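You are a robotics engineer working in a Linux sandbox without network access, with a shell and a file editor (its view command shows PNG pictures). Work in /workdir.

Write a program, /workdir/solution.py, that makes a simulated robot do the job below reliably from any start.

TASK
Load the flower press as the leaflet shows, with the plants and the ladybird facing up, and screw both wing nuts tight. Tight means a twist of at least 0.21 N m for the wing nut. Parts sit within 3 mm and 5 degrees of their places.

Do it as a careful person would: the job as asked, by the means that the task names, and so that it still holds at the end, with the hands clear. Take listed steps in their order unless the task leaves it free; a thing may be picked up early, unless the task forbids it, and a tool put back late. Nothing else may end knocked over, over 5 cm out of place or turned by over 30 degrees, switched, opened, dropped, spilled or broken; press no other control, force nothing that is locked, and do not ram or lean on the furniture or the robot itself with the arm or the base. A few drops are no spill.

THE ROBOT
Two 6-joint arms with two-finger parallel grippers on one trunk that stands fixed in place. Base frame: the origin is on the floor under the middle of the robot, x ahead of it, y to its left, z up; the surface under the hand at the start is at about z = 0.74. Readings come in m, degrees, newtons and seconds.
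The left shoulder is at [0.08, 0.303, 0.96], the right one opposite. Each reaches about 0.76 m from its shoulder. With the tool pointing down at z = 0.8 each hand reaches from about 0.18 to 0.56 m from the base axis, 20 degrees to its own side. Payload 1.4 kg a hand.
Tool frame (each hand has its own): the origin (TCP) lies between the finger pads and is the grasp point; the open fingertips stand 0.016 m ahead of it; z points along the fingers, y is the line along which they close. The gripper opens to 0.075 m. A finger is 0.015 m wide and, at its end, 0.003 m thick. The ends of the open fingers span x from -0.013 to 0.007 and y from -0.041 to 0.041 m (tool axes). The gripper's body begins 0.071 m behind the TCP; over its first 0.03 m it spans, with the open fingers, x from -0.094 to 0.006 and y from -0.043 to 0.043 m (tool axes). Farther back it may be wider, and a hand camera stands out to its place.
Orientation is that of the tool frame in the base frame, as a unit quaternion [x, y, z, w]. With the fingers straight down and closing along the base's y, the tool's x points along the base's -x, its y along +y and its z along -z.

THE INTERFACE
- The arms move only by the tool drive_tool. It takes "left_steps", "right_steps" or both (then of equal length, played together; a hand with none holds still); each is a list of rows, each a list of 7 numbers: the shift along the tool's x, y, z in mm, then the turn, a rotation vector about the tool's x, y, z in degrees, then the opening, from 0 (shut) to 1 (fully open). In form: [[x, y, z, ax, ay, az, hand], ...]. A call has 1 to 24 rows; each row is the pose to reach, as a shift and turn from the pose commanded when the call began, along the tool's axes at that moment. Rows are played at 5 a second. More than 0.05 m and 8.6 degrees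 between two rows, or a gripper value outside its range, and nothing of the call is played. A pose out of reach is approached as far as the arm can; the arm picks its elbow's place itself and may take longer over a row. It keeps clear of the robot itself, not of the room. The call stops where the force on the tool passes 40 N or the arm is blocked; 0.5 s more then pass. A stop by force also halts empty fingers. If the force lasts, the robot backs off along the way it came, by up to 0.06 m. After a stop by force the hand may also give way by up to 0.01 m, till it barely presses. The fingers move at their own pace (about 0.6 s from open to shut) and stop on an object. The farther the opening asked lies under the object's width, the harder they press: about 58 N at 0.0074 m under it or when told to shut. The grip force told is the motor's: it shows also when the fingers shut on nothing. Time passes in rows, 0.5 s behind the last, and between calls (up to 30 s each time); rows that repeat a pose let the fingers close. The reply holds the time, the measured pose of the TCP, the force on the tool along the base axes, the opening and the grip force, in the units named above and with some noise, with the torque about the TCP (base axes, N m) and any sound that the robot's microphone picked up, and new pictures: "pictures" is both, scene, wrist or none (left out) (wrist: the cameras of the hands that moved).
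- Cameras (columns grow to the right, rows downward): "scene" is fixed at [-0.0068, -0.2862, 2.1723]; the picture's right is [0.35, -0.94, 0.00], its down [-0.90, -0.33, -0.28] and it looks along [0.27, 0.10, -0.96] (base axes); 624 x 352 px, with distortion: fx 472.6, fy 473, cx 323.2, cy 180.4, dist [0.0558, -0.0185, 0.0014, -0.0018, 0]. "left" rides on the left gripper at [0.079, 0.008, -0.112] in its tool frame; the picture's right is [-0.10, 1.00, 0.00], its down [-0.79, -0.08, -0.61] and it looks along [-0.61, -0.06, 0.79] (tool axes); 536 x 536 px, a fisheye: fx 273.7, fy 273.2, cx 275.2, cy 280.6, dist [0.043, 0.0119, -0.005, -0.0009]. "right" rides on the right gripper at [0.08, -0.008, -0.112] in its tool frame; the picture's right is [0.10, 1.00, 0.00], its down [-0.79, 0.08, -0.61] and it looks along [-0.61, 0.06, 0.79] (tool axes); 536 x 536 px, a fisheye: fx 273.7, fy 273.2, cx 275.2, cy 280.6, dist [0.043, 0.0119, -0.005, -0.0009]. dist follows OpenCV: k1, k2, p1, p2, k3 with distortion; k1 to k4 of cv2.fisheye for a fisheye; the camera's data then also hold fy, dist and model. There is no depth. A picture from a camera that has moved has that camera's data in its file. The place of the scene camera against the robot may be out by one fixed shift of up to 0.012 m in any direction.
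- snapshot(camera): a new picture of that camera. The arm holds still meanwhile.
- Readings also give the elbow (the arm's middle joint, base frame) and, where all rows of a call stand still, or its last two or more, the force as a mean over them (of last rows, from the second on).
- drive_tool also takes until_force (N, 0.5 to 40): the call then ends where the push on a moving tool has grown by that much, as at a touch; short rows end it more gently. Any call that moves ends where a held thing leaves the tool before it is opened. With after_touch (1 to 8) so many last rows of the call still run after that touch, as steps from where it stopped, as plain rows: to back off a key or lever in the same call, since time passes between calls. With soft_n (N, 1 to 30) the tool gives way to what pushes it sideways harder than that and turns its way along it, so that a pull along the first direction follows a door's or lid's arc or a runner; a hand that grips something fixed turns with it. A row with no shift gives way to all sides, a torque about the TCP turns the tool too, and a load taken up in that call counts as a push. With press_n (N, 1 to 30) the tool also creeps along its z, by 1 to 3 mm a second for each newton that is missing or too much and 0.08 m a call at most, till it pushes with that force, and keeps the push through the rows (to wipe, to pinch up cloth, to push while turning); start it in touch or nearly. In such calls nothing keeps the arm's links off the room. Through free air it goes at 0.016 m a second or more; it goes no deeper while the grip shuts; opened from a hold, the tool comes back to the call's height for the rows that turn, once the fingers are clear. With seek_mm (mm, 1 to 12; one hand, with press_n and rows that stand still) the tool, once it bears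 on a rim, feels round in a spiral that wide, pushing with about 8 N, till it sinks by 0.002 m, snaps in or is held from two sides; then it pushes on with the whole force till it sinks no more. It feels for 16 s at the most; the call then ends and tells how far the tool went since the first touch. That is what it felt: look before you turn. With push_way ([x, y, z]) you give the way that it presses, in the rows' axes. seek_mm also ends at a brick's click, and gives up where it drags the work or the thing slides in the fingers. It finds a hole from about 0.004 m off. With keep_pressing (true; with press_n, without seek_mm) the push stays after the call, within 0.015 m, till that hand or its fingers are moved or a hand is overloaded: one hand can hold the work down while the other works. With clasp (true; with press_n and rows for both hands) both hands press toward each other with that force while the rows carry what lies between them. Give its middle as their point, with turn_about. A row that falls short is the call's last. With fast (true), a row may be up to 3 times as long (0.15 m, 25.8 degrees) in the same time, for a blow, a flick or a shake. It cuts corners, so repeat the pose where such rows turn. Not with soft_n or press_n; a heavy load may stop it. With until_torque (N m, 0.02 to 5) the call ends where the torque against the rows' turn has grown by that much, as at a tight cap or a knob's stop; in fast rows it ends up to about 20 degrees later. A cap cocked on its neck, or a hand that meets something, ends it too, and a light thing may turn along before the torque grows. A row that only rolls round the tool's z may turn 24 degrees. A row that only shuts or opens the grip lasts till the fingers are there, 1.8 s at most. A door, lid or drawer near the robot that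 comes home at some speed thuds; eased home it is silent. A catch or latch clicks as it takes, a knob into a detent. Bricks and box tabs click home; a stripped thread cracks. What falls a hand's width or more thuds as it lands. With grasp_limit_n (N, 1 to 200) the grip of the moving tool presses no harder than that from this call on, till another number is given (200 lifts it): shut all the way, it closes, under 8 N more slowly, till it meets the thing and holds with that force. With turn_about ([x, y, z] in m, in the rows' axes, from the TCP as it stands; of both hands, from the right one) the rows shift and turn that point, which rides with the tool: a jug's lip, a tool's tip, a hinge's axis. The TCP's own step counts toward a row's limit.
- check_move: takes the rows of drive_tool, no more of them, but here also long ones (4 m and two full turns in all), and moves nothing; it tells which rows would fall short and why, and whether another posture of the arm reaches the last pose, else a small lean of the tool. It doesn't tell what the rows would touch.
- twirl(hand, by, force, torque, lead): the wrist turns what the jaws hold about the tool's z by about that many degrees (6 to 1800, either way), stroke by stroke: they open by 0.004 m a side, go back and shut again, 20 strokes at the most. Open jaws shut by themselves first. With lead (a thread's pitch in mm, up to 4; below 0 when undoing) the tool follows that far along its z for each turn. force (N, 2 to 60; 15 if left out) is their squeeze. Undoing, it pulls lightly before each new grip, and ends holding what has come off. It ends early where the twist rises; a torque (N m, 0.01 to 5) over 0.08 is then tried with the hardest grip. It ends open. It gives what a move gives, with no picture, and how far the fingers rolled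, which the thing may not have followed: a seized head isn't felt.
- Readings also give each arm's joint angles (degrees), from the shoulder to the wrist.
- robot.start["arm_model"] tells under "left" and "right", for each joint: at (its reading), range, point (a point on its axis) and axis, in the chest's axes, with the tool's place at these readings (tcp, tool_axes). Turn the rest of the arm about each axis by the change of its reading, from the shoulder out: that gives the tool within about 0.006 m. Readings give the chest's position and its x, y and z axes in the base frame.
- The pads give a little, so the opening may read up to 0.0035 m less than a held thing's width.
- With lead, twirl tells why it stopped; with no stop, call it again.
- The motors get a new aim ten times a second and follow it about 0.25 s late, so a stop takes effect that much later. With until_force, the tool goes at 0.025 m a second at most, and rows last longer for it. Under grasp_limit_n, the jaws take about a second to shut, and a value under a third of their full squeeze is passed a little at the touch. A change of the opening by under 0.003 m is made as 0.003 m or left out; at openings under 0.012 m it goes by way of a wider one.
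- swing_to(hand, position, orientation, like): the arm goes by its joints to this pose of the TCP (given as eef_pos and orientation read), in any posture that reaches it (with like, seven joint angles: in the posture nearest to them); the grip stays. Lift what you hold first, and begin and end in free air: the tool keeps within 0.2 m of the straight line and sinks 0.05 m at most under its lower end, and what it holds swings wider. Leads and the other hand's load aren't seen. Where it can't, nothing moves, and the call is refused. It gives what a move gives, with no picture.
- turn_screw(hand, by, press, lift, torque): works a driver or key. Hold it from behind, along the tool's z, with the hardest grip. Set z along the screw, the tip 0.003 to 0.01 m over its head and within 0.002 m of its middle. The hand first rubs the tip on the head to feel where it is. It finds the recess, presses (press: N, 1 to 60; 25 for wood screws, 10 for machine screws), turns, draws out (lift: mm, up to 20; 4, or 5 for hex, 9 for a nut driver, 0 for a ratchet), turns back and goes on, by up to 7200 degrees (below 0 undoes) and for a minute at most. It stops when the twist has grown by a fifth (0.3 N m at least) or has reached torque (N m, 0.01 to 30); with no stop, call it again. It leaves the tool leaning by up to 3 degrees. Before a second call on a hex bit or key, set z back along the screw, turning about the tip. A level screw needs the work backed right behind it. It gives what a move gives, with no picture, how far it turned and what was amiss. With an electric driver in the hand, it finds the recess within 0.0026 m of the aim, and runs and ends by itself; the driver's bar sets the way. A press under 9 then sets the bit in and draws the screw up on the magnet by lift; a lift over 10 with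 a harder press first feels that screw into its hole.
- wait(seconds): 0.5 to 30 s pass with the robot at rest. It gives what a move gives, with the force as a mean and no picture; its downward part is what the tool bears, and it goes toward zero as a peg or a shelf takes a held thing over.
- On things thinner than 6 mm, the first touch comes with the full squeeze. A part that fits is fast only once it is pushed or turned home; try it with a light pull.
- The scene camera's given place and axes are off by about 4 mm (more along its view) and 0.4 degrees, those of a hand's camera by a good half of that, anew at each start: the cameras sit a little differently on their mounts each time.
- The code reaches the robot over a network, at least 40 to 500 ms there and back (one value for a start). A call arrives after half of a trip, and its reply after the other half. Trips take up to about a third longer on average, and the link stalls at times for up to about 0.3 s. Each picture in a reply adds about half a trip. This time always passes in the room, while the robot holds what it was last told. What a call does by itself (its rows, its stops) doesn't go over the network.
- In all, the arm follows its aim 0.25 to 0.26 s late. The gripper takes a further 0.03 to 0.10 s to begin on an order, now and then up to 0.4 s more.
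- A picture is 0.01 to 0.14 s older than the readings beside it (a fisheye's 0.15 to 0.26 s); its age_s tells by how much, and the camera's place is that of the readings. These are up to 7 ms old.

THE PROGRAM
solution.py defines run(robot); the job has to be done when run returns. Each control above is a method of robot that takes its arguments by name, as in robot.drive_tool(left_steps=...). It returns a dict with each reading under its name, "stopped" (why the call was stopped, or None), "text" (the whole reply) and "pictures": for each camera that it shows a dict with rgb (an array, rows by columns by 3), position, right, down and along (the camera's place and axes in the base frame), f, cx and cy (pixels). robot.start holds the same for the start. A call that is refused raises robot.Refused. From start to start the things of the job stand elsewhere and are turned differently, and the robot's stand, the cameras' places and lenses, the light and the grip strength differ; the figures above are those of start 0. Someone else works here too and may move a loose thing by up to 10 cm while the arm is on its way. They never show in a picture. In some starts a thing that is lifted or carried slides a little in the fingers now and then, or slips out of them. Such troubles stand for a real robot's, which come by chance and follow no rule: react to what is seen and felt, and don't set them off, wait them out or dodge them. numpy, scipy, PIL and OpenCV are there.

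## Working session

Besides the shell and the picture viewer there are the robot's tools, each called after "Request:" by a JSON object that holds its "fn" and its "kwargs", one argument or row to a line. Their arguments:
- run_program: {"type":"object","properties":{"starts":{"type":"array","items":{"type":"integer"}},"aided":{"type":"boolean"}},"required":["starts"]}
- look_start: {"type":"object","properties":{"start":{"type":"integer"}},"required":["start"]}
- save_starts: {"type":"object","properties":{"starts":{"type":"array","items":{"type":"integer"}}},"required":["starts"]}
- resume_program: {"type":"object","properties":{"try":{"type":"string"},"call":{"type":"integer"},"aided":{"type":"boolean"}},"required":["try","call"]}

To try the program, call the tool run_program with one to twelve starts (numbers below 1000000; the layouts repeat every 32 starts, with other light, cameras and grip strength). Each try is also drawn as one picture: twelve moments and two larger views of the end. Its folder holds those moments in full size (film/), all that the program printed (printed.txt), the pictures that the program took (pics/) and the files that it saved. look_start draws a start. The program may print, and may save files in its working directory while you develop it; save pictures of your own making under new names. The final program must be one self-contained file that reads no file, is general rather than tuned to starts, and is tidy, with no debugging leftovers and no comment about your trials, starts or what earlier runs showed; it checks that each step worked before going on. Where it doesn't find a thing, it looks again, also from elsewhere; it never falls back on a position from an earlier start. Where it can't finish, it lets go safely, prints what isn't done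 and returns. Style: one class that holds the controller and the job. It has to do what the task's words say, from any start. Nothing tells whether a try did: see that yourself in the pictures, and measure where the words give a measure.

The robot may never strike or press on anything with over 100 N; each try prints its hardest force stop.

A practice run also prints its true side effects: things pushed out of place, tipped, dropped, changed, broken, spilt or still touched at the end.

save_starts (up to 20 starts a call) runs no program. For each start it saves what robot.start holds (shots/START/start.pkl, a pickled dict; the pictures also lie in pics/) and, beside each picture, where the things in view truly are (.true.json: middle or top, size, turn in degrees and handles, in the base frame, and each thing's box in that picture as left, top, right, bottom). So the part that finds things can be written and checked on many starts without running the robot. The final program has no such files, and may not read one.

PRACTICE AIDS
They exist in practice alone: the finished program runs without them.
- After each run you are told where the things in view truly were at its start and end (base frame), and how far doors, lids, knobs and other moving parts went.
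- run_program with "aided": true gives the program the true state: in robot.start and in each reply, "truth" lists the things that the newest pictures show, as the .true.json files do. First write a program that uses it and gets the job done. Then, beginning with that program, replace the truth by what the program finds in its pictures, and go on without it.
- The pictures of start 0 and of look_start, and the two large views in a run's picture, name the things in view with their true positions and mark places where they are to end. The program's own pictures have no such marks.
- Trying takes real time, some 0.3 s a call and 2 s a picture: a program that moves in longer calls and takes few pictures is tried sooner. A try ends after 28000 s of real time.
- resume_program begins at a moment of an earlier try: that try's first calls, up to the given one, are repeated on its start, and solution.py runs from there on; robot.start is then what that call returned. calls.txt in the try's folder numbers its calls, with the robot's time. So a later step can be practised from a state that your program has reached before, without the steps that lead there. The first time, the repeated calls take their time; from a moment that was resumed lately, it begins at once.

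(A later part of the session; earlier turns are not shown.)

Request:
{"fn": "run_program", "kwargs": {
  "starts": [283,315,306,287,291,292,295,296,297,286],
  "aided": true
}}

```text
start 283: the program ran to its end; ended at 1250 s after 526 calls; force stops 0; side effects: none; picture: runs/052_start283/film.png
truly, at the start (base frame, m): flower press base middle [0.582, -0.255, 0.762], turned 8.0 degrees; daisy blotter middle [0.532, -0.11, 0.753], turned -94.0 degrees; corrugated card middle [0.504, -0.488, 0.754], turned -82.0 degrees; fern blotter middle [0.593, -0.475, 0.753], turned -82.0 degrees; corrugated card middle [0.443, -0.103, 0.754], turned -94.0 degrees; ladybird board middle [0.622, -0.116, 0.756], turned -94.0 degrees; wing nut middle [0.353, -0.545, 0.747], turned 82.0 degrees; wing nut middle [0.462, -0.292, 0.747], turned -11.0 degrees; stubby screwdriver middle [0.333, 0.271, 0.792], turned 86.0 degrees; cross screw middle [0.333, 0.33, 0.752], turned 110.0 degrees; cross screw middle [0.333, 0.37, 0.752], turned 90.0 degrees; fittings stand middle [0.333, 0.379, 0.758], turned -90.0 degrees; name plate middle [0.333, 0.475, 0.762], turned -90.0 degrees; dinosaur stand middle [0.464, 0.42, 0.748], turned -90.0 degrees; tail spike piece middle [0.432, 0.185, 0.768], turned 0.0 degrees; orange rib middle [0.478, 0.185, 0.793], turned 0.0 degrees
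truly, at the end (base frame, m): flower press base middle [0.562, -0.258, 0.762], turned 8.0 degrees; daisy blotter middle [0.562, -0.258, 0.755], turned -172.0 degrees; corrugated card middle [0.562, -0.258, 0.759], turned 8.0 degrees; fern blotter middle [0.562, -0.258, 0.762], turned 8.0 degrees; corrugated card middle [0.562, -0.258, 0.766], turned -172.0 degrees; ladybird board middle [0.562, -0.258, 0.772], turned -172.0 degrees; wing nut middle [0.629, -0.249, 0.786], turned 164.0 degrees; wing nut middle [0.495, -0.267, 0.786], turned -9.0 degrees; stubby screwdriver middle [0.333, 0.271, 0.792], turned 86.0 degrees; cross screw middle [0.333, 0.33, 0.752], turned 110.0 degrees; cross screw middle [0.333, 0.37, 0.752], turned 90.0 degrees; fittings stand middle [0.333, 0.379, 0.758], turned -90.0 degrees; name plate middle [0.333, 0.475, 0.762], turned -90.0 degrees; dinosaur stand middle [0.464, 0.42, 0.748], turned -90.0 degrees; tail spike piece middle [0.432, 0.185, 0.768], turned 0.0 degrees; orange rib middle [0.478, 0.185, 0.793], turned 0.0 degrees
The press is loaded; its wing nuts bore 0.28 and 0.27 N m.
5 526 90 1595 s

start 315: the program ran to its end; ended at 1806 s after 768 calls; force stops 0; side effects: none; picture: runs/052_start315/film.png
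truly, at the start (base frame, m): flower press base middle [0.582, -0.255, 0.762], turned 8.0 degrees; daisy blotter middle [0.532, -0.11, 0.753], turned -94.0 degrees; corrugated card middle [0.504, -0.488, 0.754], turned -82.0 degrees; fern blotter middle [0.593, -0.475, 0.753], turned -82.0 degrees; corrugated card middle [0.443, -0.103, 0.754], turned -94.0 degrees; ladybird board middle [0.622, -0.116, 0.756], turned -94.0 degrees; wing nut middle [0.353, -0.545, 0.747], turned 82.0 degrees; wing nut middle [0.462, -0.292, 0.747], turned -11.0 degrees; stubby screwdriver middle [0.333, 0.271, 0.792], turned 86.0 degrees; cross screw middle [0.333, 0.33, 0.752], turned 110.0 degrees; cross screw middle [0.333, 0.37, 0.752], turned 90.0 degrees; fittings stand middle [0.333, 0.379, 0.758], turned -90.0 degrees; name plate middle [0.333, 0.475, 0.762], turned -90.0 degrees; dinosaur stand middle [0.464, 0.42, 0.748], turned -90.0 degrees; tail spike piece middle [0.432, 0.185, 0.768], turned 0.0 degrees; orange rib middle [0.478, 0.185, 0.793], turned 0.0 degrees
truly, at the end (base frame, m): flower press base middle [0.565, -0.259, 0.762], turned 7.0 degrees; daisy blotter middle [0.565, -0.259, 0.755], turned -173.0 degrees; corrugated card middle [0.566, -0.258, 0.759], turned 7.0 degrees; fern blotter middle [0.565, -0.259, 0.762], turned 7.0 degrees; corrugated card middle [0.565, -0.259, 0.766], turned -173.0 degrees; ladybird board middle [0.565, -0.259, 0.772], turned -173.0 degrees; wing nut middle [0.632, -0.25, 0.786], turned 171.0 degrees; wing nut middle [0.497, -0.267, 0.786], turned 167.0 degrees; stubby screwdriver middle [0.333, 0.271, 0.792], turned 86.0 degrees; cross screw middle [0.333, 0.33, 0.752], turned 110.0 degrees; cross screw middle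 [0.333, 0.37, 0.752], turned 90.0 degrees; fittings stand middle [0.333, 0.379, 0.758], turned -90.0 degrees; name plate middle [0.333, 0.475, 0.762], turned -90.0 degrees; dinosaur stand middle [0.464, 0.42, 0.748], turned -90.0 degrees; tail spike piece middle [0.432, 0.185, 0.768], turned 0.0 degrees; orange rib middle [0.478, 0.185, 0.793], turned 0.0 degrees
The press is loaded; its wing nuts bore 0.29 and 0.28 N m.
5 768 125 2179 s

start 306: the program ran to its end; ended at 1269 s after 546 calls; force stops 0; side effects: none; picture: runs/052_start306/film.png
truly, at the start (base frame, m): flower press base middle [0.57, -0.292, 0.762], turned 178.0 degrees; daisy blotter middle [0.536, -0.127, 0.753], turned -111.0 degrees; corrugated card middle [0.488, -0.553, 0.754], turned -111.0 degrees; fern blotter middle [0.572, -0.585, 0.753], turned -111.0 degrees; corrugated card middle [0.452, -0.095, 0.754], turned -111.0 degrees; ladybird board middle [0.62, -0.159, 0.756], turned -111.0 degrees; wing nut middle [0.371, -0.282, 0.747], turned 10.0 degrees; wing nut middle [0.367, -0.408, 0.747], turned -96.0 degrees; stubby screwdriver middle [0.333, 0.221, 0.792], turned 86.0 degrees; cross screw middle [0.333, 0.32, 0.752], turned 90.0 degrees; name plate middle [0.333, 0.425, 0.762], turned -90.0 degrees; cross screw middle [0.333, 0.28, 0.752], turned 110.0 degrees; fittings stand middle [0.333, 0.329, 0.758], turned -90.0 degrees; dinosaur stand middle [0.464, 0.37, 0.748], turned -90.0 degrees; dinosaur head middle [0.331, 0.571, 0.751], turned -78.0 degrees; tail spike piece middle [0.432, 0.135, 0.768], turned 0.0 degrees
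truly, at the end (base frame, m): flower press base middle [0.555, -0.295, 0.762], turned 178.0 degrees; daisy blotter middle [0.556, -0.294, 0.755], turned 178.0 degrees; corrugated card middle [0.556, -0.295, 0.759], turned -2.0 degrees; fern blotter middle [0.556, -0.295, 0.762], turned 178.0 degrees; corrugated card middle [0.556, -0.295, 0.766], turned 178.0 degrees; ladybird board middle [0.556, -0.294, 0.772], turned 178.0 degrees; wing nut middle [0.487, -0.293, 0.786], turned -8.0 degrees; wing nut middle [0.623, -0.297, 0.786], turned 166.0 degrees; stubby screwdriver middle [0.333, 0.221, 0.792], turned 86.0 degrees; cross screw middle [0.333, 0.32, 0.752], turned 90.0 degrees; name plate middle [0.333, 0.425, 0.762], turned -90.0 degrees; cross screw middle [0.333, 0.28, 0.752], turned 110.0 degrees; fittings stand middle [0.333, 0.329, 0.758], turned -90.0 degrees; dinosaur stand middle [0.464, 0.37, 0.748], turned -90.0 degrees; dinosaur head middle [0.331, 0.571, 0.751], turned -78.0 degrees; tail spike piece middle [0.432, 0.135, 0.768], turned 0.0 degrees
The press is loaded; its wing nuts bore 0.27 and 0.28 N m.
5 546 96 1730 s

start 287: the program ran to its end; ended at 1636 s after 620 calls; force stops 0; side effects: none; picture: runs/052_start287/film.png
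truly, at the start (base frame, m): flower press base middle [0.574, -0.288, 0.762], turned -178.0 degrees; daisy blotter middle [0.599, -0.022, 0.753], turned -65.0 degrees; corrugated card middle [0.542, -0.522, 0.754], turned -85.0 degrees; fern blotter middle [0.632, -0.515, 0.753], turned -85.0 degrees; corrugated card middle [0.517, -0.06, 0.754], turned -65.0 degrees; ladybird board middle [0.68, 0.017, 0.756], turned -65.0 degrees; wing nut middle [0.42, -0.139, 0.747], turned 179.0 degrees; wing nut middle [0.566, -0.379, 0.747], turned -77.0 degrees; stubby screwdriver middle [0.383, 0.271, 0.792], turned 86.0 degrees; cross screw middle [0.383, 0.37, 0.752], turned 90.0 degrees; cross screw middle [0.383, 0.33, 0.752], turned 110.0 degrees; fittings stand middle [0.383, 0.379, 0.758], turned -90.0 degrees; name plate middle [0.383, 0.475, 0.762], turned -90.0 degrees; dinosaur stand middle [0.514, 0.42, 0.748], turned -90.0 degrees; tail spike piece middle [0.482, 0.185, 0.768], turned 0.0 degrees; orange rib middle [0.528, 0.185, 0.793], turned 0.0 degrees
truly, at the end (base frame, m): flower press base middle [0.557, -0.297, 0.762], turned -179.0 degrees; daisy blotter middle [0.557, -0.297, 0.755], turned 1.0 degrees; corrugated card middle [0.557, -0.297, 0.759], turned 1.0 degrees; fern blotter middle [0.556, -0.296, 0.762], turned 1.0 degrees; corrugated card middle [0.557, -0.297, 0.766], turned -180.0 degrees; ladybird board middle [0.557, -0.297, 0.772], turned -180.0 degrees; wing nut middle [0.625, -0.296, 0.786], turned 144.0 degrees; wing nut middle [0.489, -0.298, 0.786], turned 159.0 degrees; stubby screwdriver middle [0.383, 0.271, 0.792], turned 86.0 degrees; cross screw middle [0.383, 0.37, 0.752], turned 90.0 degrees; cross screw middle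 [0.383, 0.33, 0.752], turned 110.0 degrees; fittings stand middle [0.383, 0.379, 0.758], turned -90.0 degrees; name plate middle [0.383, 0.475, 0.762], turned -90.0 degrees; dinosaur stand middle [0.514, 0.42, 0.748], turned -90.0 degrees; tail spike piece middle [0.482, 0.185, 0.768], turned 0.0 degrees; orange rib middle [0.528, 0.185, 0.793], turned 0.0 degrees
The press is loaded; its wing nuts bore 0.28 and 0.27 N m.
5 620 107 1942 s

start 291: the program ran to its end; ended at 1275 s after 541 calls; force stops 0; side effects: none; picture: runs/052_start291/film.png
truly, at the start (base frame, m): flower press base middle [0.38, -0.314, 0.762], turned -177.0 degrees; daisy blotter middle [0.394, -0.047, 0.753], turned -102.0 degrees; corrugated card middle [0.422, -0.453, 0.754], turned -108.0 degrees; fern blotter middle [0.508, -0.481, 0.753], turned -108.0 degrees; corrugated card middle [0.306, -0.028, 0.754], turned -102.0 degrees; ladybird board middle [0.481, -0.066, 0.756], turned -102.0 degrees; wing nut middle [0.431, -0.233, 0.747], turned 138.0 degrees; wing nut middle [0.51, -0.228, 0.747], turned 115.0 degrees; drying rest middle [0.394, -0.047, 0.746], turned -102.0 degrees; orange rib middle [0.378, 0.185, 0.793], turned 0.0 degrees; tail spike piece middle [0.332, 0.185, 0.768], turned 0.0 degrees; short leg frame middle [0.424, 0.185, 0.786], turned 0.0 degrees; slotted stand middle [0.378, 0.185, 0.747], turned -90.0 degrees; drying rest middle [0.465, -0.467, 0.746], turned -108.0 degrees; stubby screwdriver middle [0.233, 0.271, 0.792], turned 86.0 degrees; fittings stand middle [0.233, 0.379, 0.758], turned -90.0 degrees
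truly, at the end (base frame, m): flower press base middle [0.385, -0.316, 0.762], turned -179.0 degrees; daisy blotter middle [0.385, -0.316, 0.755], turned -179.0 degrees; corrugated card middle [0.384, -0.316, 0.759], turned 1.0 degrees; fern blotter middle [0.385, -0.316, 0.762], turned -179.0 degrees; corrugated card middle [0.385, -0.316, 0.766], turned -179.0 degrees; ladybird board middle [0.385, -0.316, 0.772], turned -179.0 degrees; wing nut middle [0.453, -0.315, 0.786], turned 159.0 degrees; wing nut middle [0.317, -0.317, 0.786], turned 160.0 degrees; stubby screwdriver middle [0.233, 0.271, 0.792], turned 86.0 degrees; fittings stand middle [0.233, 0.379, 0.758], turned -90.0 degrees; dinosaur stand middle [0.364, 0.42, 0.748], turned -90.0 degrees; name plate middle [0.233, 0.475, 0.762], turned -90.0 degrees; orange rib middle [0.378, 0.185, 0.793], turned 0.0 degrees; dinosaur backbone middle [0.493, 0.406, 0.792], turned -90.0 degrees; drying rest middle [0.465, -0.467, 0.746], turned -108.0 degrees; tail spike piece middle [0.332, 0.185, 0.768], turned 0.0 degrees
The press is loaded; its wing nuts bore 0.29 and 0.29 N m.
5 541 96 1546 s

start 292: the program ran to its end; ended at 1167 s after 466 calls; force stops 0; side effects: none; picture: runs/052_start292/film.png
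truly, at the start (base frame, m): flower press base middle [0.327, -0.314, 0.762], turned 72.0 degrees; daisy blotter middle [0.406, -0.033, 0.753], turned -73.0 degrees; corrugated card middle [0.406, -0.516, 0.754], turned -83.0 degrees; fern blotter middle [0.496, -0.505, 0.753], turned -83.0 degrees; corrugated card middle [0.32, -0.059, 0.754], turned -73.0 degrees; ladybird board middle [0.492, -0.007, 0.756], turned -73.0 degrees; wing nut middle [0.534, -0.22, 0.747], turned 94.0 degrees; wing nut middle [0.507, -0.347, 0.747], turned 172.0 degrees; drying rest middle [0.406, -0.033, 0.746], turned -73.0 degrees; drying rest middle [0.451, -0.51, 0.746], turned -83.0 degrees; orange rib middle [0.378, 0.185, 0.793], turned 0.0 degrees; tail spike piece middle [0.332, 0.185, 0.768], turned 0.0 degrees; short leg frame middle [0.424, 0.185, 0.786], turned 0.0 degrees; slotted stand middle [0.378, 0.185, 0.747], turned -90.0 degrees; stubby screwdriver middle [0.233, 0.271, 0.792], turned 86.0 degrees; fittings stand middle [0.233, 0.379, 0.758], turned -90.0 degrees
truly, at the end (base frame, m): flower press base middle [0.332, -0.314, 0.762], turned 75.0 degrees; daisy blotter middle [0.332, -0.314, 0.755], turned -105.0 degrees; corrugated card middle [0.332, -0.314, 0.759], turned -105.0 degrees; fern blotter middle [0.333, -0.314, 0.762], turned -105.0 degrees; corrugated card middle [0.332, -0.314, 0.766], turned -105.0 degrees; ladybird board middle [0.332, -0.314, 0.772], turned -104.0 degrees; wing nut middle [0.314, -0.38, 0.786], turned 134.0 degrees; wing nut middle [0.35, -0.249, 0.786], turned -179.0 degrees; stubby screwdriver middle [0.233, 0.271, 0.792], turned 86.0 degrees; cross screw middle [0.233, 0.37, 0.752], turned 90.0 degrees; fittings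 stand middle [0.233, 0.379, 0.758], turned -90.0 degrees; dinosaur stand middle [0.364, 0.42, 0.748], turned -90.0 degrees; name plate middle [0.233, 0.475, 0.762], turned -90.0 degrees; orange rib middle [0.378, 0.185, 0.793], turned 0.0 degrees; dinosaur backbone middle [0.493, 0.406, 0.792], turned -90.0 degrees; tail spike piece middle [0.332, 0.185, 0.768], turned 0.0 degrees
The press is loaded; its wing nuts bore 0.29 and 0.27 N m.
5 466 84 1443 s

start 295: the program ran to its end; ended at 1135 s after 475 calls; force stops 0; side effects: none; picture: runs/052_start295/film.png
truly, at the start (base frame, m): flower press base middle [0.549, -0.205, 0.762], turned -154.0 degrees; daisy blotter middle [0.459, -0.044, 0.753], turned -90.0 degrees; corrugated card middle [0.509, -0.402, 0.754], turned -101.0 degrees; fern blotter middle [0.598, -0.42, 0.753], turned -101.0 degrees; corrugated card middle [0.369, -0.044, 0.754], turned -90.0 degrees; ladybird board middle [0.549, -0.044, 0.756], turned -90.0 degrees; wing nut middle [0.368, -0.286, 0.747], turned -150.0 degrees; wing nut middle [0.429, -0.387, 0.747], turned -75.0 degrees; drying rest middle [0.459, -0.044, 0.746], turned -90.0 degrees; tail spike piece middle [0.432, 0.185, 0.768], turned 0.0 degrees; stubby screwdriver middle [0.333, 0.271, 0.792], turned 86.0 degrees; orange rib middle [0.478, 0.185, 0.793], turned 0.0 degrees; slotted stand middle [0.478, 0.185, 0.747], turned -90.0 degrees; short leg frame middle [0.524, 0.185, 0.786], turned 0.0 degrees; cross screw middle [0.333, 0.33, 0.752], turned 110.0 degrees; fittings stand middle [0.333, 0.379, 0.758], turned -90.0 degrees
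truly, at the end (base frame, m): flower press base middle [0.54, -0.211, 0.762], turned -155.0 degrees; daisy blotter middle [0.54, -0.211, 0.755], turned -155.0 degrees; corrugated card middle [0.539, -0.212, 0.759], turned 25.0 degrees; fern blotter middle [0.54, -0.211, 0.762], turned -155.0 degrees; corrugated card middle [0.54, -0.211, 0.766], turned -154.0 degrees; ladybird board middle [0.539, -0.212, 0.772], turned -155.0 degrees; wing nut middle [0.478, -0.24, 0.786], turned -3.0 degrees; wing nut middle [0.601, -0.182, 0.786], turned -178.0 degrees; stubby screwdriver middle [0.333, 0.271, 0.792], turned 86.0 degrees; cross screw middle [0.333, 0.37, 0.752], turned 90.0 degrees; cross screw middle [0.333, 0.33, 0.752], turned 110.0 degrees; fittings stand middle [0.333, 0.379, 0.758], turned -90.0 degrees; name plate middle [0.333, 0.475, 0.762], turned -90.0 degrees; dinosaur stand middle [0.464, 0.42, 0.748], turned -90.0 degrees; tail spike piece middle [0.432, 0.185, 0.768], turned 0.0 degrees; drying rest middle [0.554, -0.411, 0.746], turned -101.0 degrees
The press is loaded; its wing nuts bore 0.30 and 0.27 N m.
5 475 85 1424 s

start 296: the program ran to its end; ended at 1260 s after 537 calls; force stops 0; side effects: none; picture: runs/052_start296/film.png
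truly, at the start (base frame, m): flower press base middle [0.473, -0.173, 0.762], turned -7.0 degrees; daisy blotter middle [0.52, -0.035, 0.753], turned -96.0 degrees; corrugated card middle [0.533, -0.509, 0.754], turned -101.0 degrees; fern blotter middle [0.621, -0.527, 0.753], turned -101.0 degrees; corrugated card middle [0.43, -0.025, 0.754], turned -96.0 degrees; ladybird board middle [0.609, -0.045, 0.756], turned -96.0 degrees; wing nut middle [0.498, -0.37, 0.747], turned 27.0 degrees; wing nut middle [0.482, -0.266, 0.747], turned -149.0 degrees; stubby screwdriver middle [0.333, 0.271, 0.792], turned 86.0 degrees; cross screw middle [0.333, 0.37, 0.752], turned 90.0 degrees; cross screw middle [0.333, 0.33, 0.752], turned 110.0 degrees; fittings stand middle [0.333, 0.379, 0.758], turned -90.0 degrees; name plate middle [0.333, 0.475, 0.762], turned -90.0 degrees; dinosaur stand middle [0.464, 0.42, 0.748], turned -90.0 degrees; tail spike piece middle [0.432, 0.185, 0.768], turned 0.0 degrees; orange rib middle [0.478, 0.185, 0.793], turned 0.0 degrees
truly, at the end (base frame, m): flower press base middle [0.438, -0.18, 0.762], turned -3.0 degrees; daisy blotter middle [0.439, -0.18, 0.755], turned 178.0 degrees; corrugated card middle [0.439, -0.179, 0.759], turned -2.0 degrees; fern blotter middle [0.439, -0.179, 0.762], turned 177.0 degrees; corrugated card middle [0.439, -0.179, 0.766], turned 177.0 degrees; ladybird board middle [0.439, -0.179, 0.772], turned 177.0 degrees; wing nut middle [0.37, -0.176, 0.786], turned -172.0 degrees; wing nut middle [0.506, -0.183, 0.786], turned 3.0 degrees; stubby screwdriver middle [0.333, 0.271, 0.792], turned 86.0 degrees; cross screw middle [0.333, 0.37, 0.752], turned 90.0 degrees; cross screw middle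 [0.333, 0.33, 0.752], turned 110.0 degrees; fittings stand middle [0.333, 0.379, 0.758], turned -90.0 degrees; name plate middle [0.333, 0.475, 0.762], turned -90.0 degrees; dinosaur stand middle [0.464, 0.42, 0.748], turned -90.0 degrees; tail spike piece middle [0.432, 0.185, 0.768], turned 0.0 degrees; orange rib middle [0.478, 0.185, 0.793], turned 0.0 degrees
The press is loaded; its wing nuts bore 0.28 and 0.30 N m.
5 537 88 1561 s

start 297: the program ran to its end; ended at 1761 s after 726 calls; force stops 0; side effects: none; picture: runs/052_start297/film.png
truly, at the start (base frame, m): flower press base middle [0.441, -0.333, 0.762], turned -180.0 degrees; daisy blotter middle [0.562, -0.066, 0.753], turned -76.0 degrees; corrugated card middle [0.499, -0.474, 0.754], turned -76.0 degrees; fern blotter middle [0.586, -0.452, 0.753], turned -76.0 degrees; corrugated card middle [0.475, -0.087, 0.754], turned -76.0 degrees; ladybird board middle [0.649, -0.045, 0.756], turned -76.0 degrees; wing nut middle [0.364, -0.124, 0.747], turned -43.0 degrees; wing nut middle [0.465, -0.597, 0.747], turned 99.0 degrees; stubby screwdriver middle [0.333, 0.271, 0.792], turned 86.0 degrees; cross screw middle [0.333, 0.33, 0.752], turned 110.0 degrees; cross screw middle [0.333, 0.37, 0.752], turned 90.0 degrees; fittings stand middle [0.333, 0.379, 0.758], turned -90.0 degrees; name plate middle [0.333, 0.475, 0.762], turned -90.0 degrees; dinosaur stand middle [0.464, 0.42, 0.748], turned -90.0 degrees; tail spike piece middle [0.432, 0.185, 0.768], turned 0.0 degrees; orange rib middle [0.478, 0.185, 0.793], turned 0.0 degrees
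truly, at the end (base frame, m): flower press base middle [0.441, -0.355, 0.762], turned 164.0 degrees; daisy blotter middle [0.442, -0.355, 0.755], turned -17.0 degrees; corrugated card middle [0.442, -0.355, 0.759], turned -16.0 degrees; fern blotter middle [0.442, -0.356, 0.762], turned 164.0 degrees; corrugated card middle [0.442, -0.355, 0.766], turned -16.0 degrees; ladybird board middle [0.442, -0.355, 0.772], turned 164.0 degrees; wing nut middle [0.376, -0.336, 0.786], turned -43.0 degrees; wing nut middle [0.506, -0.375, 0.786], turned -35.0 degrees; stubby screwdriver middle [0.333, 0.271, 0.792], turned 86.0 degrees; cross screw middle [0.333, 0.33, 0.752], turned 110.0 degrees; cross screw middle [0.333, 0.37, 0.752], turned 90.0 degrees; fittings stand middle [0.333, 0.379, 0.758], turned -90.0 degrees; name plate middle [0.333, 0.475, 0.762], turned -90.0 degrees; dinosaur stand middle [0.464, 0.42, 0.748], turned -90.0 degrees; tail spike piece middle [0.432, 0.185, 0.768], turned 0.0 degrees; orange rib middle [0.478, 0.185, 0.793], turned 0.0 degrees
The press is loaded; its wing nuts bore 0.29 and 0.29 N m.
5 726 129 1924 s

start 286: the program ran to its end; ended at 407 s after 155 calls; force stops 0; side effects: none; picture: runs/052_start286/film.png
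truly, at the start (base frame, m): flower press base middle [0.412, -0.27, 0.762], turned 102.0 degrees; daisy blotter middle [0.435, -0.032, 0.753], turned -107.0 degrees; corrugated card middle [0.461, -0.49, 0.754], turned -77.0 degrees; fern blotter middle [0.548, -0.471, 0.753], turned -77.0 degrees; corrugated card middle [0.349, -0.005, 0.754], turned -107.0 degrees; ladybird board middle [0.521, -0.059, 0.756], turned -107.0 degrees; wing nut middle [0.324, -0.594, 0.747], turned 128.0 degrees; wing nut middle [0.307, -0.167, 0.747], turned -4.0 degrees; stubby screwdriver middle [0.283, 0.271, 0.792], turned 86.0 degrees; cross screw middle [0.283, 0.33, 0.752], turned 110.0 degrees; cross screw middle [0.283, 0.37, 0.752], turned 90.0 degrees; fittings stand middle [0.283, 0.379, 0.758], turned -90.0 degrees; name plate middle [0.283, 0.475, 0.762], turned -90.0 degrees; dinosaur stand middle [0.414, 0.42, 0.748], turned -90.0 degrees; orange rib middle [0.428, 0.185, 0.793], turned 0.0 degrees; tail spike piece middle [0.382, 0.185, 0.768], turned 0.0 degrees
truly, at the end (base frame, m): flower press base middle [0.412, -0.269, 0.762], turned 102.0 degrees; daisy blotter middle [0.413, -0.269, 0.755], turned -78.0 degrees; corrugated card middle [0.412, -0.269, 0.759], turned -78.0 degrees; fern blotter middle [0.412, -0.27, 0.762], turned -78.0 degrees; corrugated card middle [0.349, -0.005, 0.754], turned -107.0 degrees; ladybird board middle [0.521, -0.059, 0.756], turned -107.0 degrees; wing nut middle [0.324, -0.594, 0.747], turned 128.0 degrees; wing nut middle [0.307, -0.167, 0.747], turned -4.0 degrees; stubby screwdriver middle [0.283, 0.271, 0.792], turned 86.0 degrees; cross screw middle [0.283, 0.33, 0.752], turned 110.0 degrees; cross screw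 middle [0.283, 0.37, 0.752], turned 90.0 degrees; fittings stand middle [0.283, 0.379, 0.758], turned -90.0 degrees; name plate middle [0.283, 0.475, 0.762], turned -90.0 degrees; dinosaur stand middle [0.414, 0.42, 0.748], turned -90.0 degrees; orange rib middle [0.428, 0.185, 0.793], turned 0.0 degrees; tail spike piece middle [0.382, 0.185, 0.768], turned 0.0 degrees
Not done: the fern blotter can't be found. 2 of 5 sheets are loaded and 0 of 2 wing nuts are tight.
2 155 49 358 s
```

```bash
cd /workdir; cat runs/052_start286/log.txt | cut -c1-260 | head -150; ls runs/052_start286 runs/052_start286/d | head -130
```

```text
cwd /workdir/runs/052_start286 layout 30
> survey 0
PIC 1 c 2 t4 base:T(0.94,0) card:T(0.98,1) lady:T(0.90,8) card:T(0.96,2) dais:T(0.99,1) fern:T(1.00,2) nut:T(0.93,74) B 413 -270 -78
PIC 2 c 4 t11 base:T(1.00,0) card:T(0.97,1) fern:T(0.94,1) nut:T(0.96,82) B 413 -271 -78
PIC 3 c 6 t16 base:T(0.96,1) lady:T(0.86,3) card:T(1.00,1) dais:T(1.00,1) fern:T(0.99,1) B 413 -270 -78
PIC 4 c 8 t21 base:T(0.96,0) card:T(0.99,0) lady:F(0.61,-1) dais:T(0.99,5) nut:T(0.92,76) B 413 -270 -78
PIC 5 c 10 t27 base:N card:T(1.00,1) lady:F(0.48,-1) dais:T(1.00,1) nut:T(0.77,64) nut:T(0.68,60) B 412 -270 -78
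PIC 6 c 12 t32 base:N card:T(1.00,1) lady:T(0.77,6) dais:T(1.00,1) B 412 -270 -77
PIC 7 c 14 t36 base:T(1.00,2) card:T(1.00,2) lady:T(0.82,27) dais:T(0.97,2) nut:T(0.97,79) nut:T(0.67,48) B 412 -269 -77
PIC 8 c 17 t45 base:N card:T(1.00,4) fern:T(1.00,3) B 412 -269 -77
PIC 9 c 19 t51 base:T(0.95,3) card:T(0.97,1) card:T(0.99,1) dais:T(0.97,0) fern:T(0.99,0) nut:T(0.94,73) nut:T(1.00,76) B 412 -269 -77
< survey 19 None
> load_sheet 19 daisy
   pick daisy (431.5 -31.3 752.0 | h-106.51 rx0.00 ry-0.00) flat along 4 lean 0
PIC 10 c 21 t58 base:N card:T(1.00,2) lady:F(0.65,-1) dais:T(1.00,6) B 413 -269 -77
< pick_sheet 31 True
PIC 11 c 33 t83 base:F(0.97,-1) dais:T(0.96,-1) B 413 -269 -77
PIC 12 c 35 t88 base:T(1.00,6) lady:F(0.72,-1) dais:T(0.92,-1) B 413 -269 -77
PIC 13 c 37 t95 base:N dais:T(0.95,-1) B 413 -269 -77
< thread_sheet 42 True
PIC 15 c 45 t112 base:T(0.98,0) B 413 -269 -77
< sits_on_press 45 True
< load_sheet 45 None
> load_sheet 45 card
   pick card (464.2 -489.4 752.0 | h-76.59 rx0.00 ry-0.00) flat along -4 lean 0
PIC 16 c 48 t122 base:N card:T(0.99,2) fern:F(1.00,-1) B 412 -269 -77
< pick_sheet 58 True
PIC 17 c 60 t146 base:T(1.00,1) card:T(0.95,-1) B 413 -269 -77
PIC 18 c 62 t153 base:N card:T(0.98,-1) B 413 -269 -77
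< thread_sheet 73 True
PIC 20 c 76 t178 base:T(0.99,0) B 413 -269 -77
< sits_on_press 76 True
< load_sheet 76 None
> load_sheet 76 fern
   pick fern (550.8 -468.8 752.0 | h-76.60 rx0.00 ry-0.00) flat along -7 lean -10
PIC 21 c 78 t185 base:N fern:T(0.98,12) B 413 -269 -77
< pick_sheet 83 True
PIC 22 c 85 t201 base:T(1.00,0) fern:F B 413 -269 -77
PIC 23 c 87 t208 base:N fern:F B 413 -269 -77
PIC 24 c 90 t216 base:T(1.00,0) nut:T(0.84,88) fern:F B 413 -269 -77
PIC 25 c 92 t223 base:N fern:F B 413 -269 -77
< thread_sheet 101 True
PIC 27 c 104 t247 base:F(1.00,-1) B 413 -269 -77
PIC 28 c 106 t254 base:F(0.83,-1) lady:F(0.47,-1) B 413 -269 -77
PIC 29 c 108 t260 base:F(0.85,-1) lady:F(0.60,-1) nut:T(0.92,78) B 413 -269 -77
< sits_on_press 108 False
PIC 30 c 110 t266 base:F(0.62,-1) card:T(0.99,0) lady:T(0.83,6) nut:T(0.98,65) B 413 -269 -77
PIC 31 c 112 t272 base:F(0.58,-1) lady:T(0.98,0) nut:T(0.75,55) B 413 -269 -77
PIC 32 c 115 t282 base:F(0.78,-1) lady:T(1.00,1) nut:T(0.91,77) B 413 -269 -77
PIC 33 c 117 t288 base:N card:T(1.00,1) lady:T(0.97,2) B 413 -269 -77
PIC 34 c 119 t294 base:F(0.60,-1) card:T(0.97,1) lady:T(0.99,1) nut:T(0.99,73) B 413 -269 -77
PIC 35 c 121 t298 base:F(0.61,-1) card:T(0.98,1) lady:T(0.97,1) nut:T(0.97,75) B 413 -269 -77
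PIC 36 c 123 t305 base:F(0.66,-1) nut:T(0.95,81) B 413 -269 -77
PIC 37 c 125 t311 base:F(0.61,-1) lady:T(1.00,0) B 413 -269 -77
PIC 38 c 127 t316 base:F(0.70,-1) card:T(0.99,2) lady:F(0.96,-1) nut:T(0.89,74) B 413 -269 -77
PIC 39 c 129 t322 base:F(0.57,-1) card:T(1.00,0) B 413 -269 -77
PIC 40 c 132 t333 base:F(0.60,-1) nut:T(0.90,75) B 413 -269 -77
PIC 41 c 134 t340 base:N nut:T(1.00,87) B 413 -269 -77
PIC 42 c 136 t346 base:F(0.67,-1) card:T(1.00,1) lady:F(0.96,-1) nut:T(0.96,78) nut:T(0.86,75) B 413 -269 -77
PIC 43 c 138 t354 base:F(0.78,-1) card:T(0.98,3) lady:T(0.99,8) nut:T(1.00,77) B 413 -269 -77
PIC 44 c 141 t363 base:F(0.74,-1) nut:T(0.98,86) B 413 -269 -77
PIC 45 c 143 t369 base:F(0.40,-1) card:T(0.97,0) nut:T(0.73,55) B 413 -269 -77
PIC 46 c 145 t375 base:N card:T(0.99,3) lady:T(1.00,3) B 413 -269 -77
PIC 47 c 148 t384 base:N B 413 -269 -77
PIC 48 c 150 t390 base:N B 413 -269 -77
PIC 49 c 152 t396 base:N lady:F(0.98,-1) B 413 -269 -77
> put_away 152
< put_away 154 None
    nut (308.3 -160.0 746.8 | h-6.0 tilt 91.1 roll 18.3) True 0
    nut (321.7 -600.6 746.7 | h127.9 tilt 89.6 roll 2.0) True 0
    base (412.6 -269.2 740.0 | h-77.04 rx0.00 ry-0.00)
    card (345.6 -5.8 752.0 | h-106.52 rx0.00 ry-0.00)
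    ladybird (518.2 -57.6 752.0 | h-106.57 rx0.00 ry-0.00)
   off [ 0.62 -0.47  0.65  0.61 -0.13 -0.96] sag [ 0.00  0.10  0.04  0.36  1.12  0.00] play [-0.12 -0.04 -0.03 -0.04 -0.05 -0.05] 
   mount [-0.04 -0.10 -0.03 -0.60 -0.67 -2.15] +- [ 0.10  0.18  0.22  0.68  0.85  0.97] shift [ 6.18 -3.42 -1.15] yield 11.5 lag [-0.17 -1.30 -1.23 -0.56 -0.43 -0.69] [ 0.14  1.53  0.45  0.72  0.60  0.62]
runs/052_start286:
calls.txt
d
end.pkl
film
film.png
log.txt
pics
printed.txt
solution.py

runs/052_start286/d:
1.jpg
1.pkl
10.jpg
10.pkl
11.jpg
11.pkl
12.jpg
12.pkl
13.jpg
13.pkl
14.pkl
15.jpg
15.pkl
16.jpg
16.pkl
17.jpg
17.pkl
18.jpg
18.pkl
19.pkl
2.jpg
2.pkl
20.jpg
20.pkl
21.jpg
21.pkl
22.jpg
22.pkl
23.jpg
23.pkl
24.jpg
24.pkl
25.jpg
25.pkl
26.pkl
27.jpg
27.pkl
28.jpg
28.pkl
29.jpg
29.pkl
3.jpg
3.pkl
30.jpg
30.pkl
31.jpg
31.pkl
32.jpg
32.pkl
33.jpg
33.pkl
34.jpg
34.pkl
35.jpg
35.pkl
36.jpg
36.pkl
37.jpg
37.pkl
38.jpg
38.pkl
39.jpg
39.pkl
4.jpg
4.pkl
40.jpg
40.pkl
41.jpg
41.pkl
42.jpg
42.pkl
43.jpg
43.pkl
44.jpg
44.pkl
45.jpg
45.pkl
46.jpg
46.pkl
47.jpg
47.pkl
48.jpg
48.pkl
49.jpg
49.pkl
5.jpg
5.pkl
6.jpg
6.pkl
7.jpg
7.pkl
8.jpg
8.pkl
9.jpg
9.pkl
```

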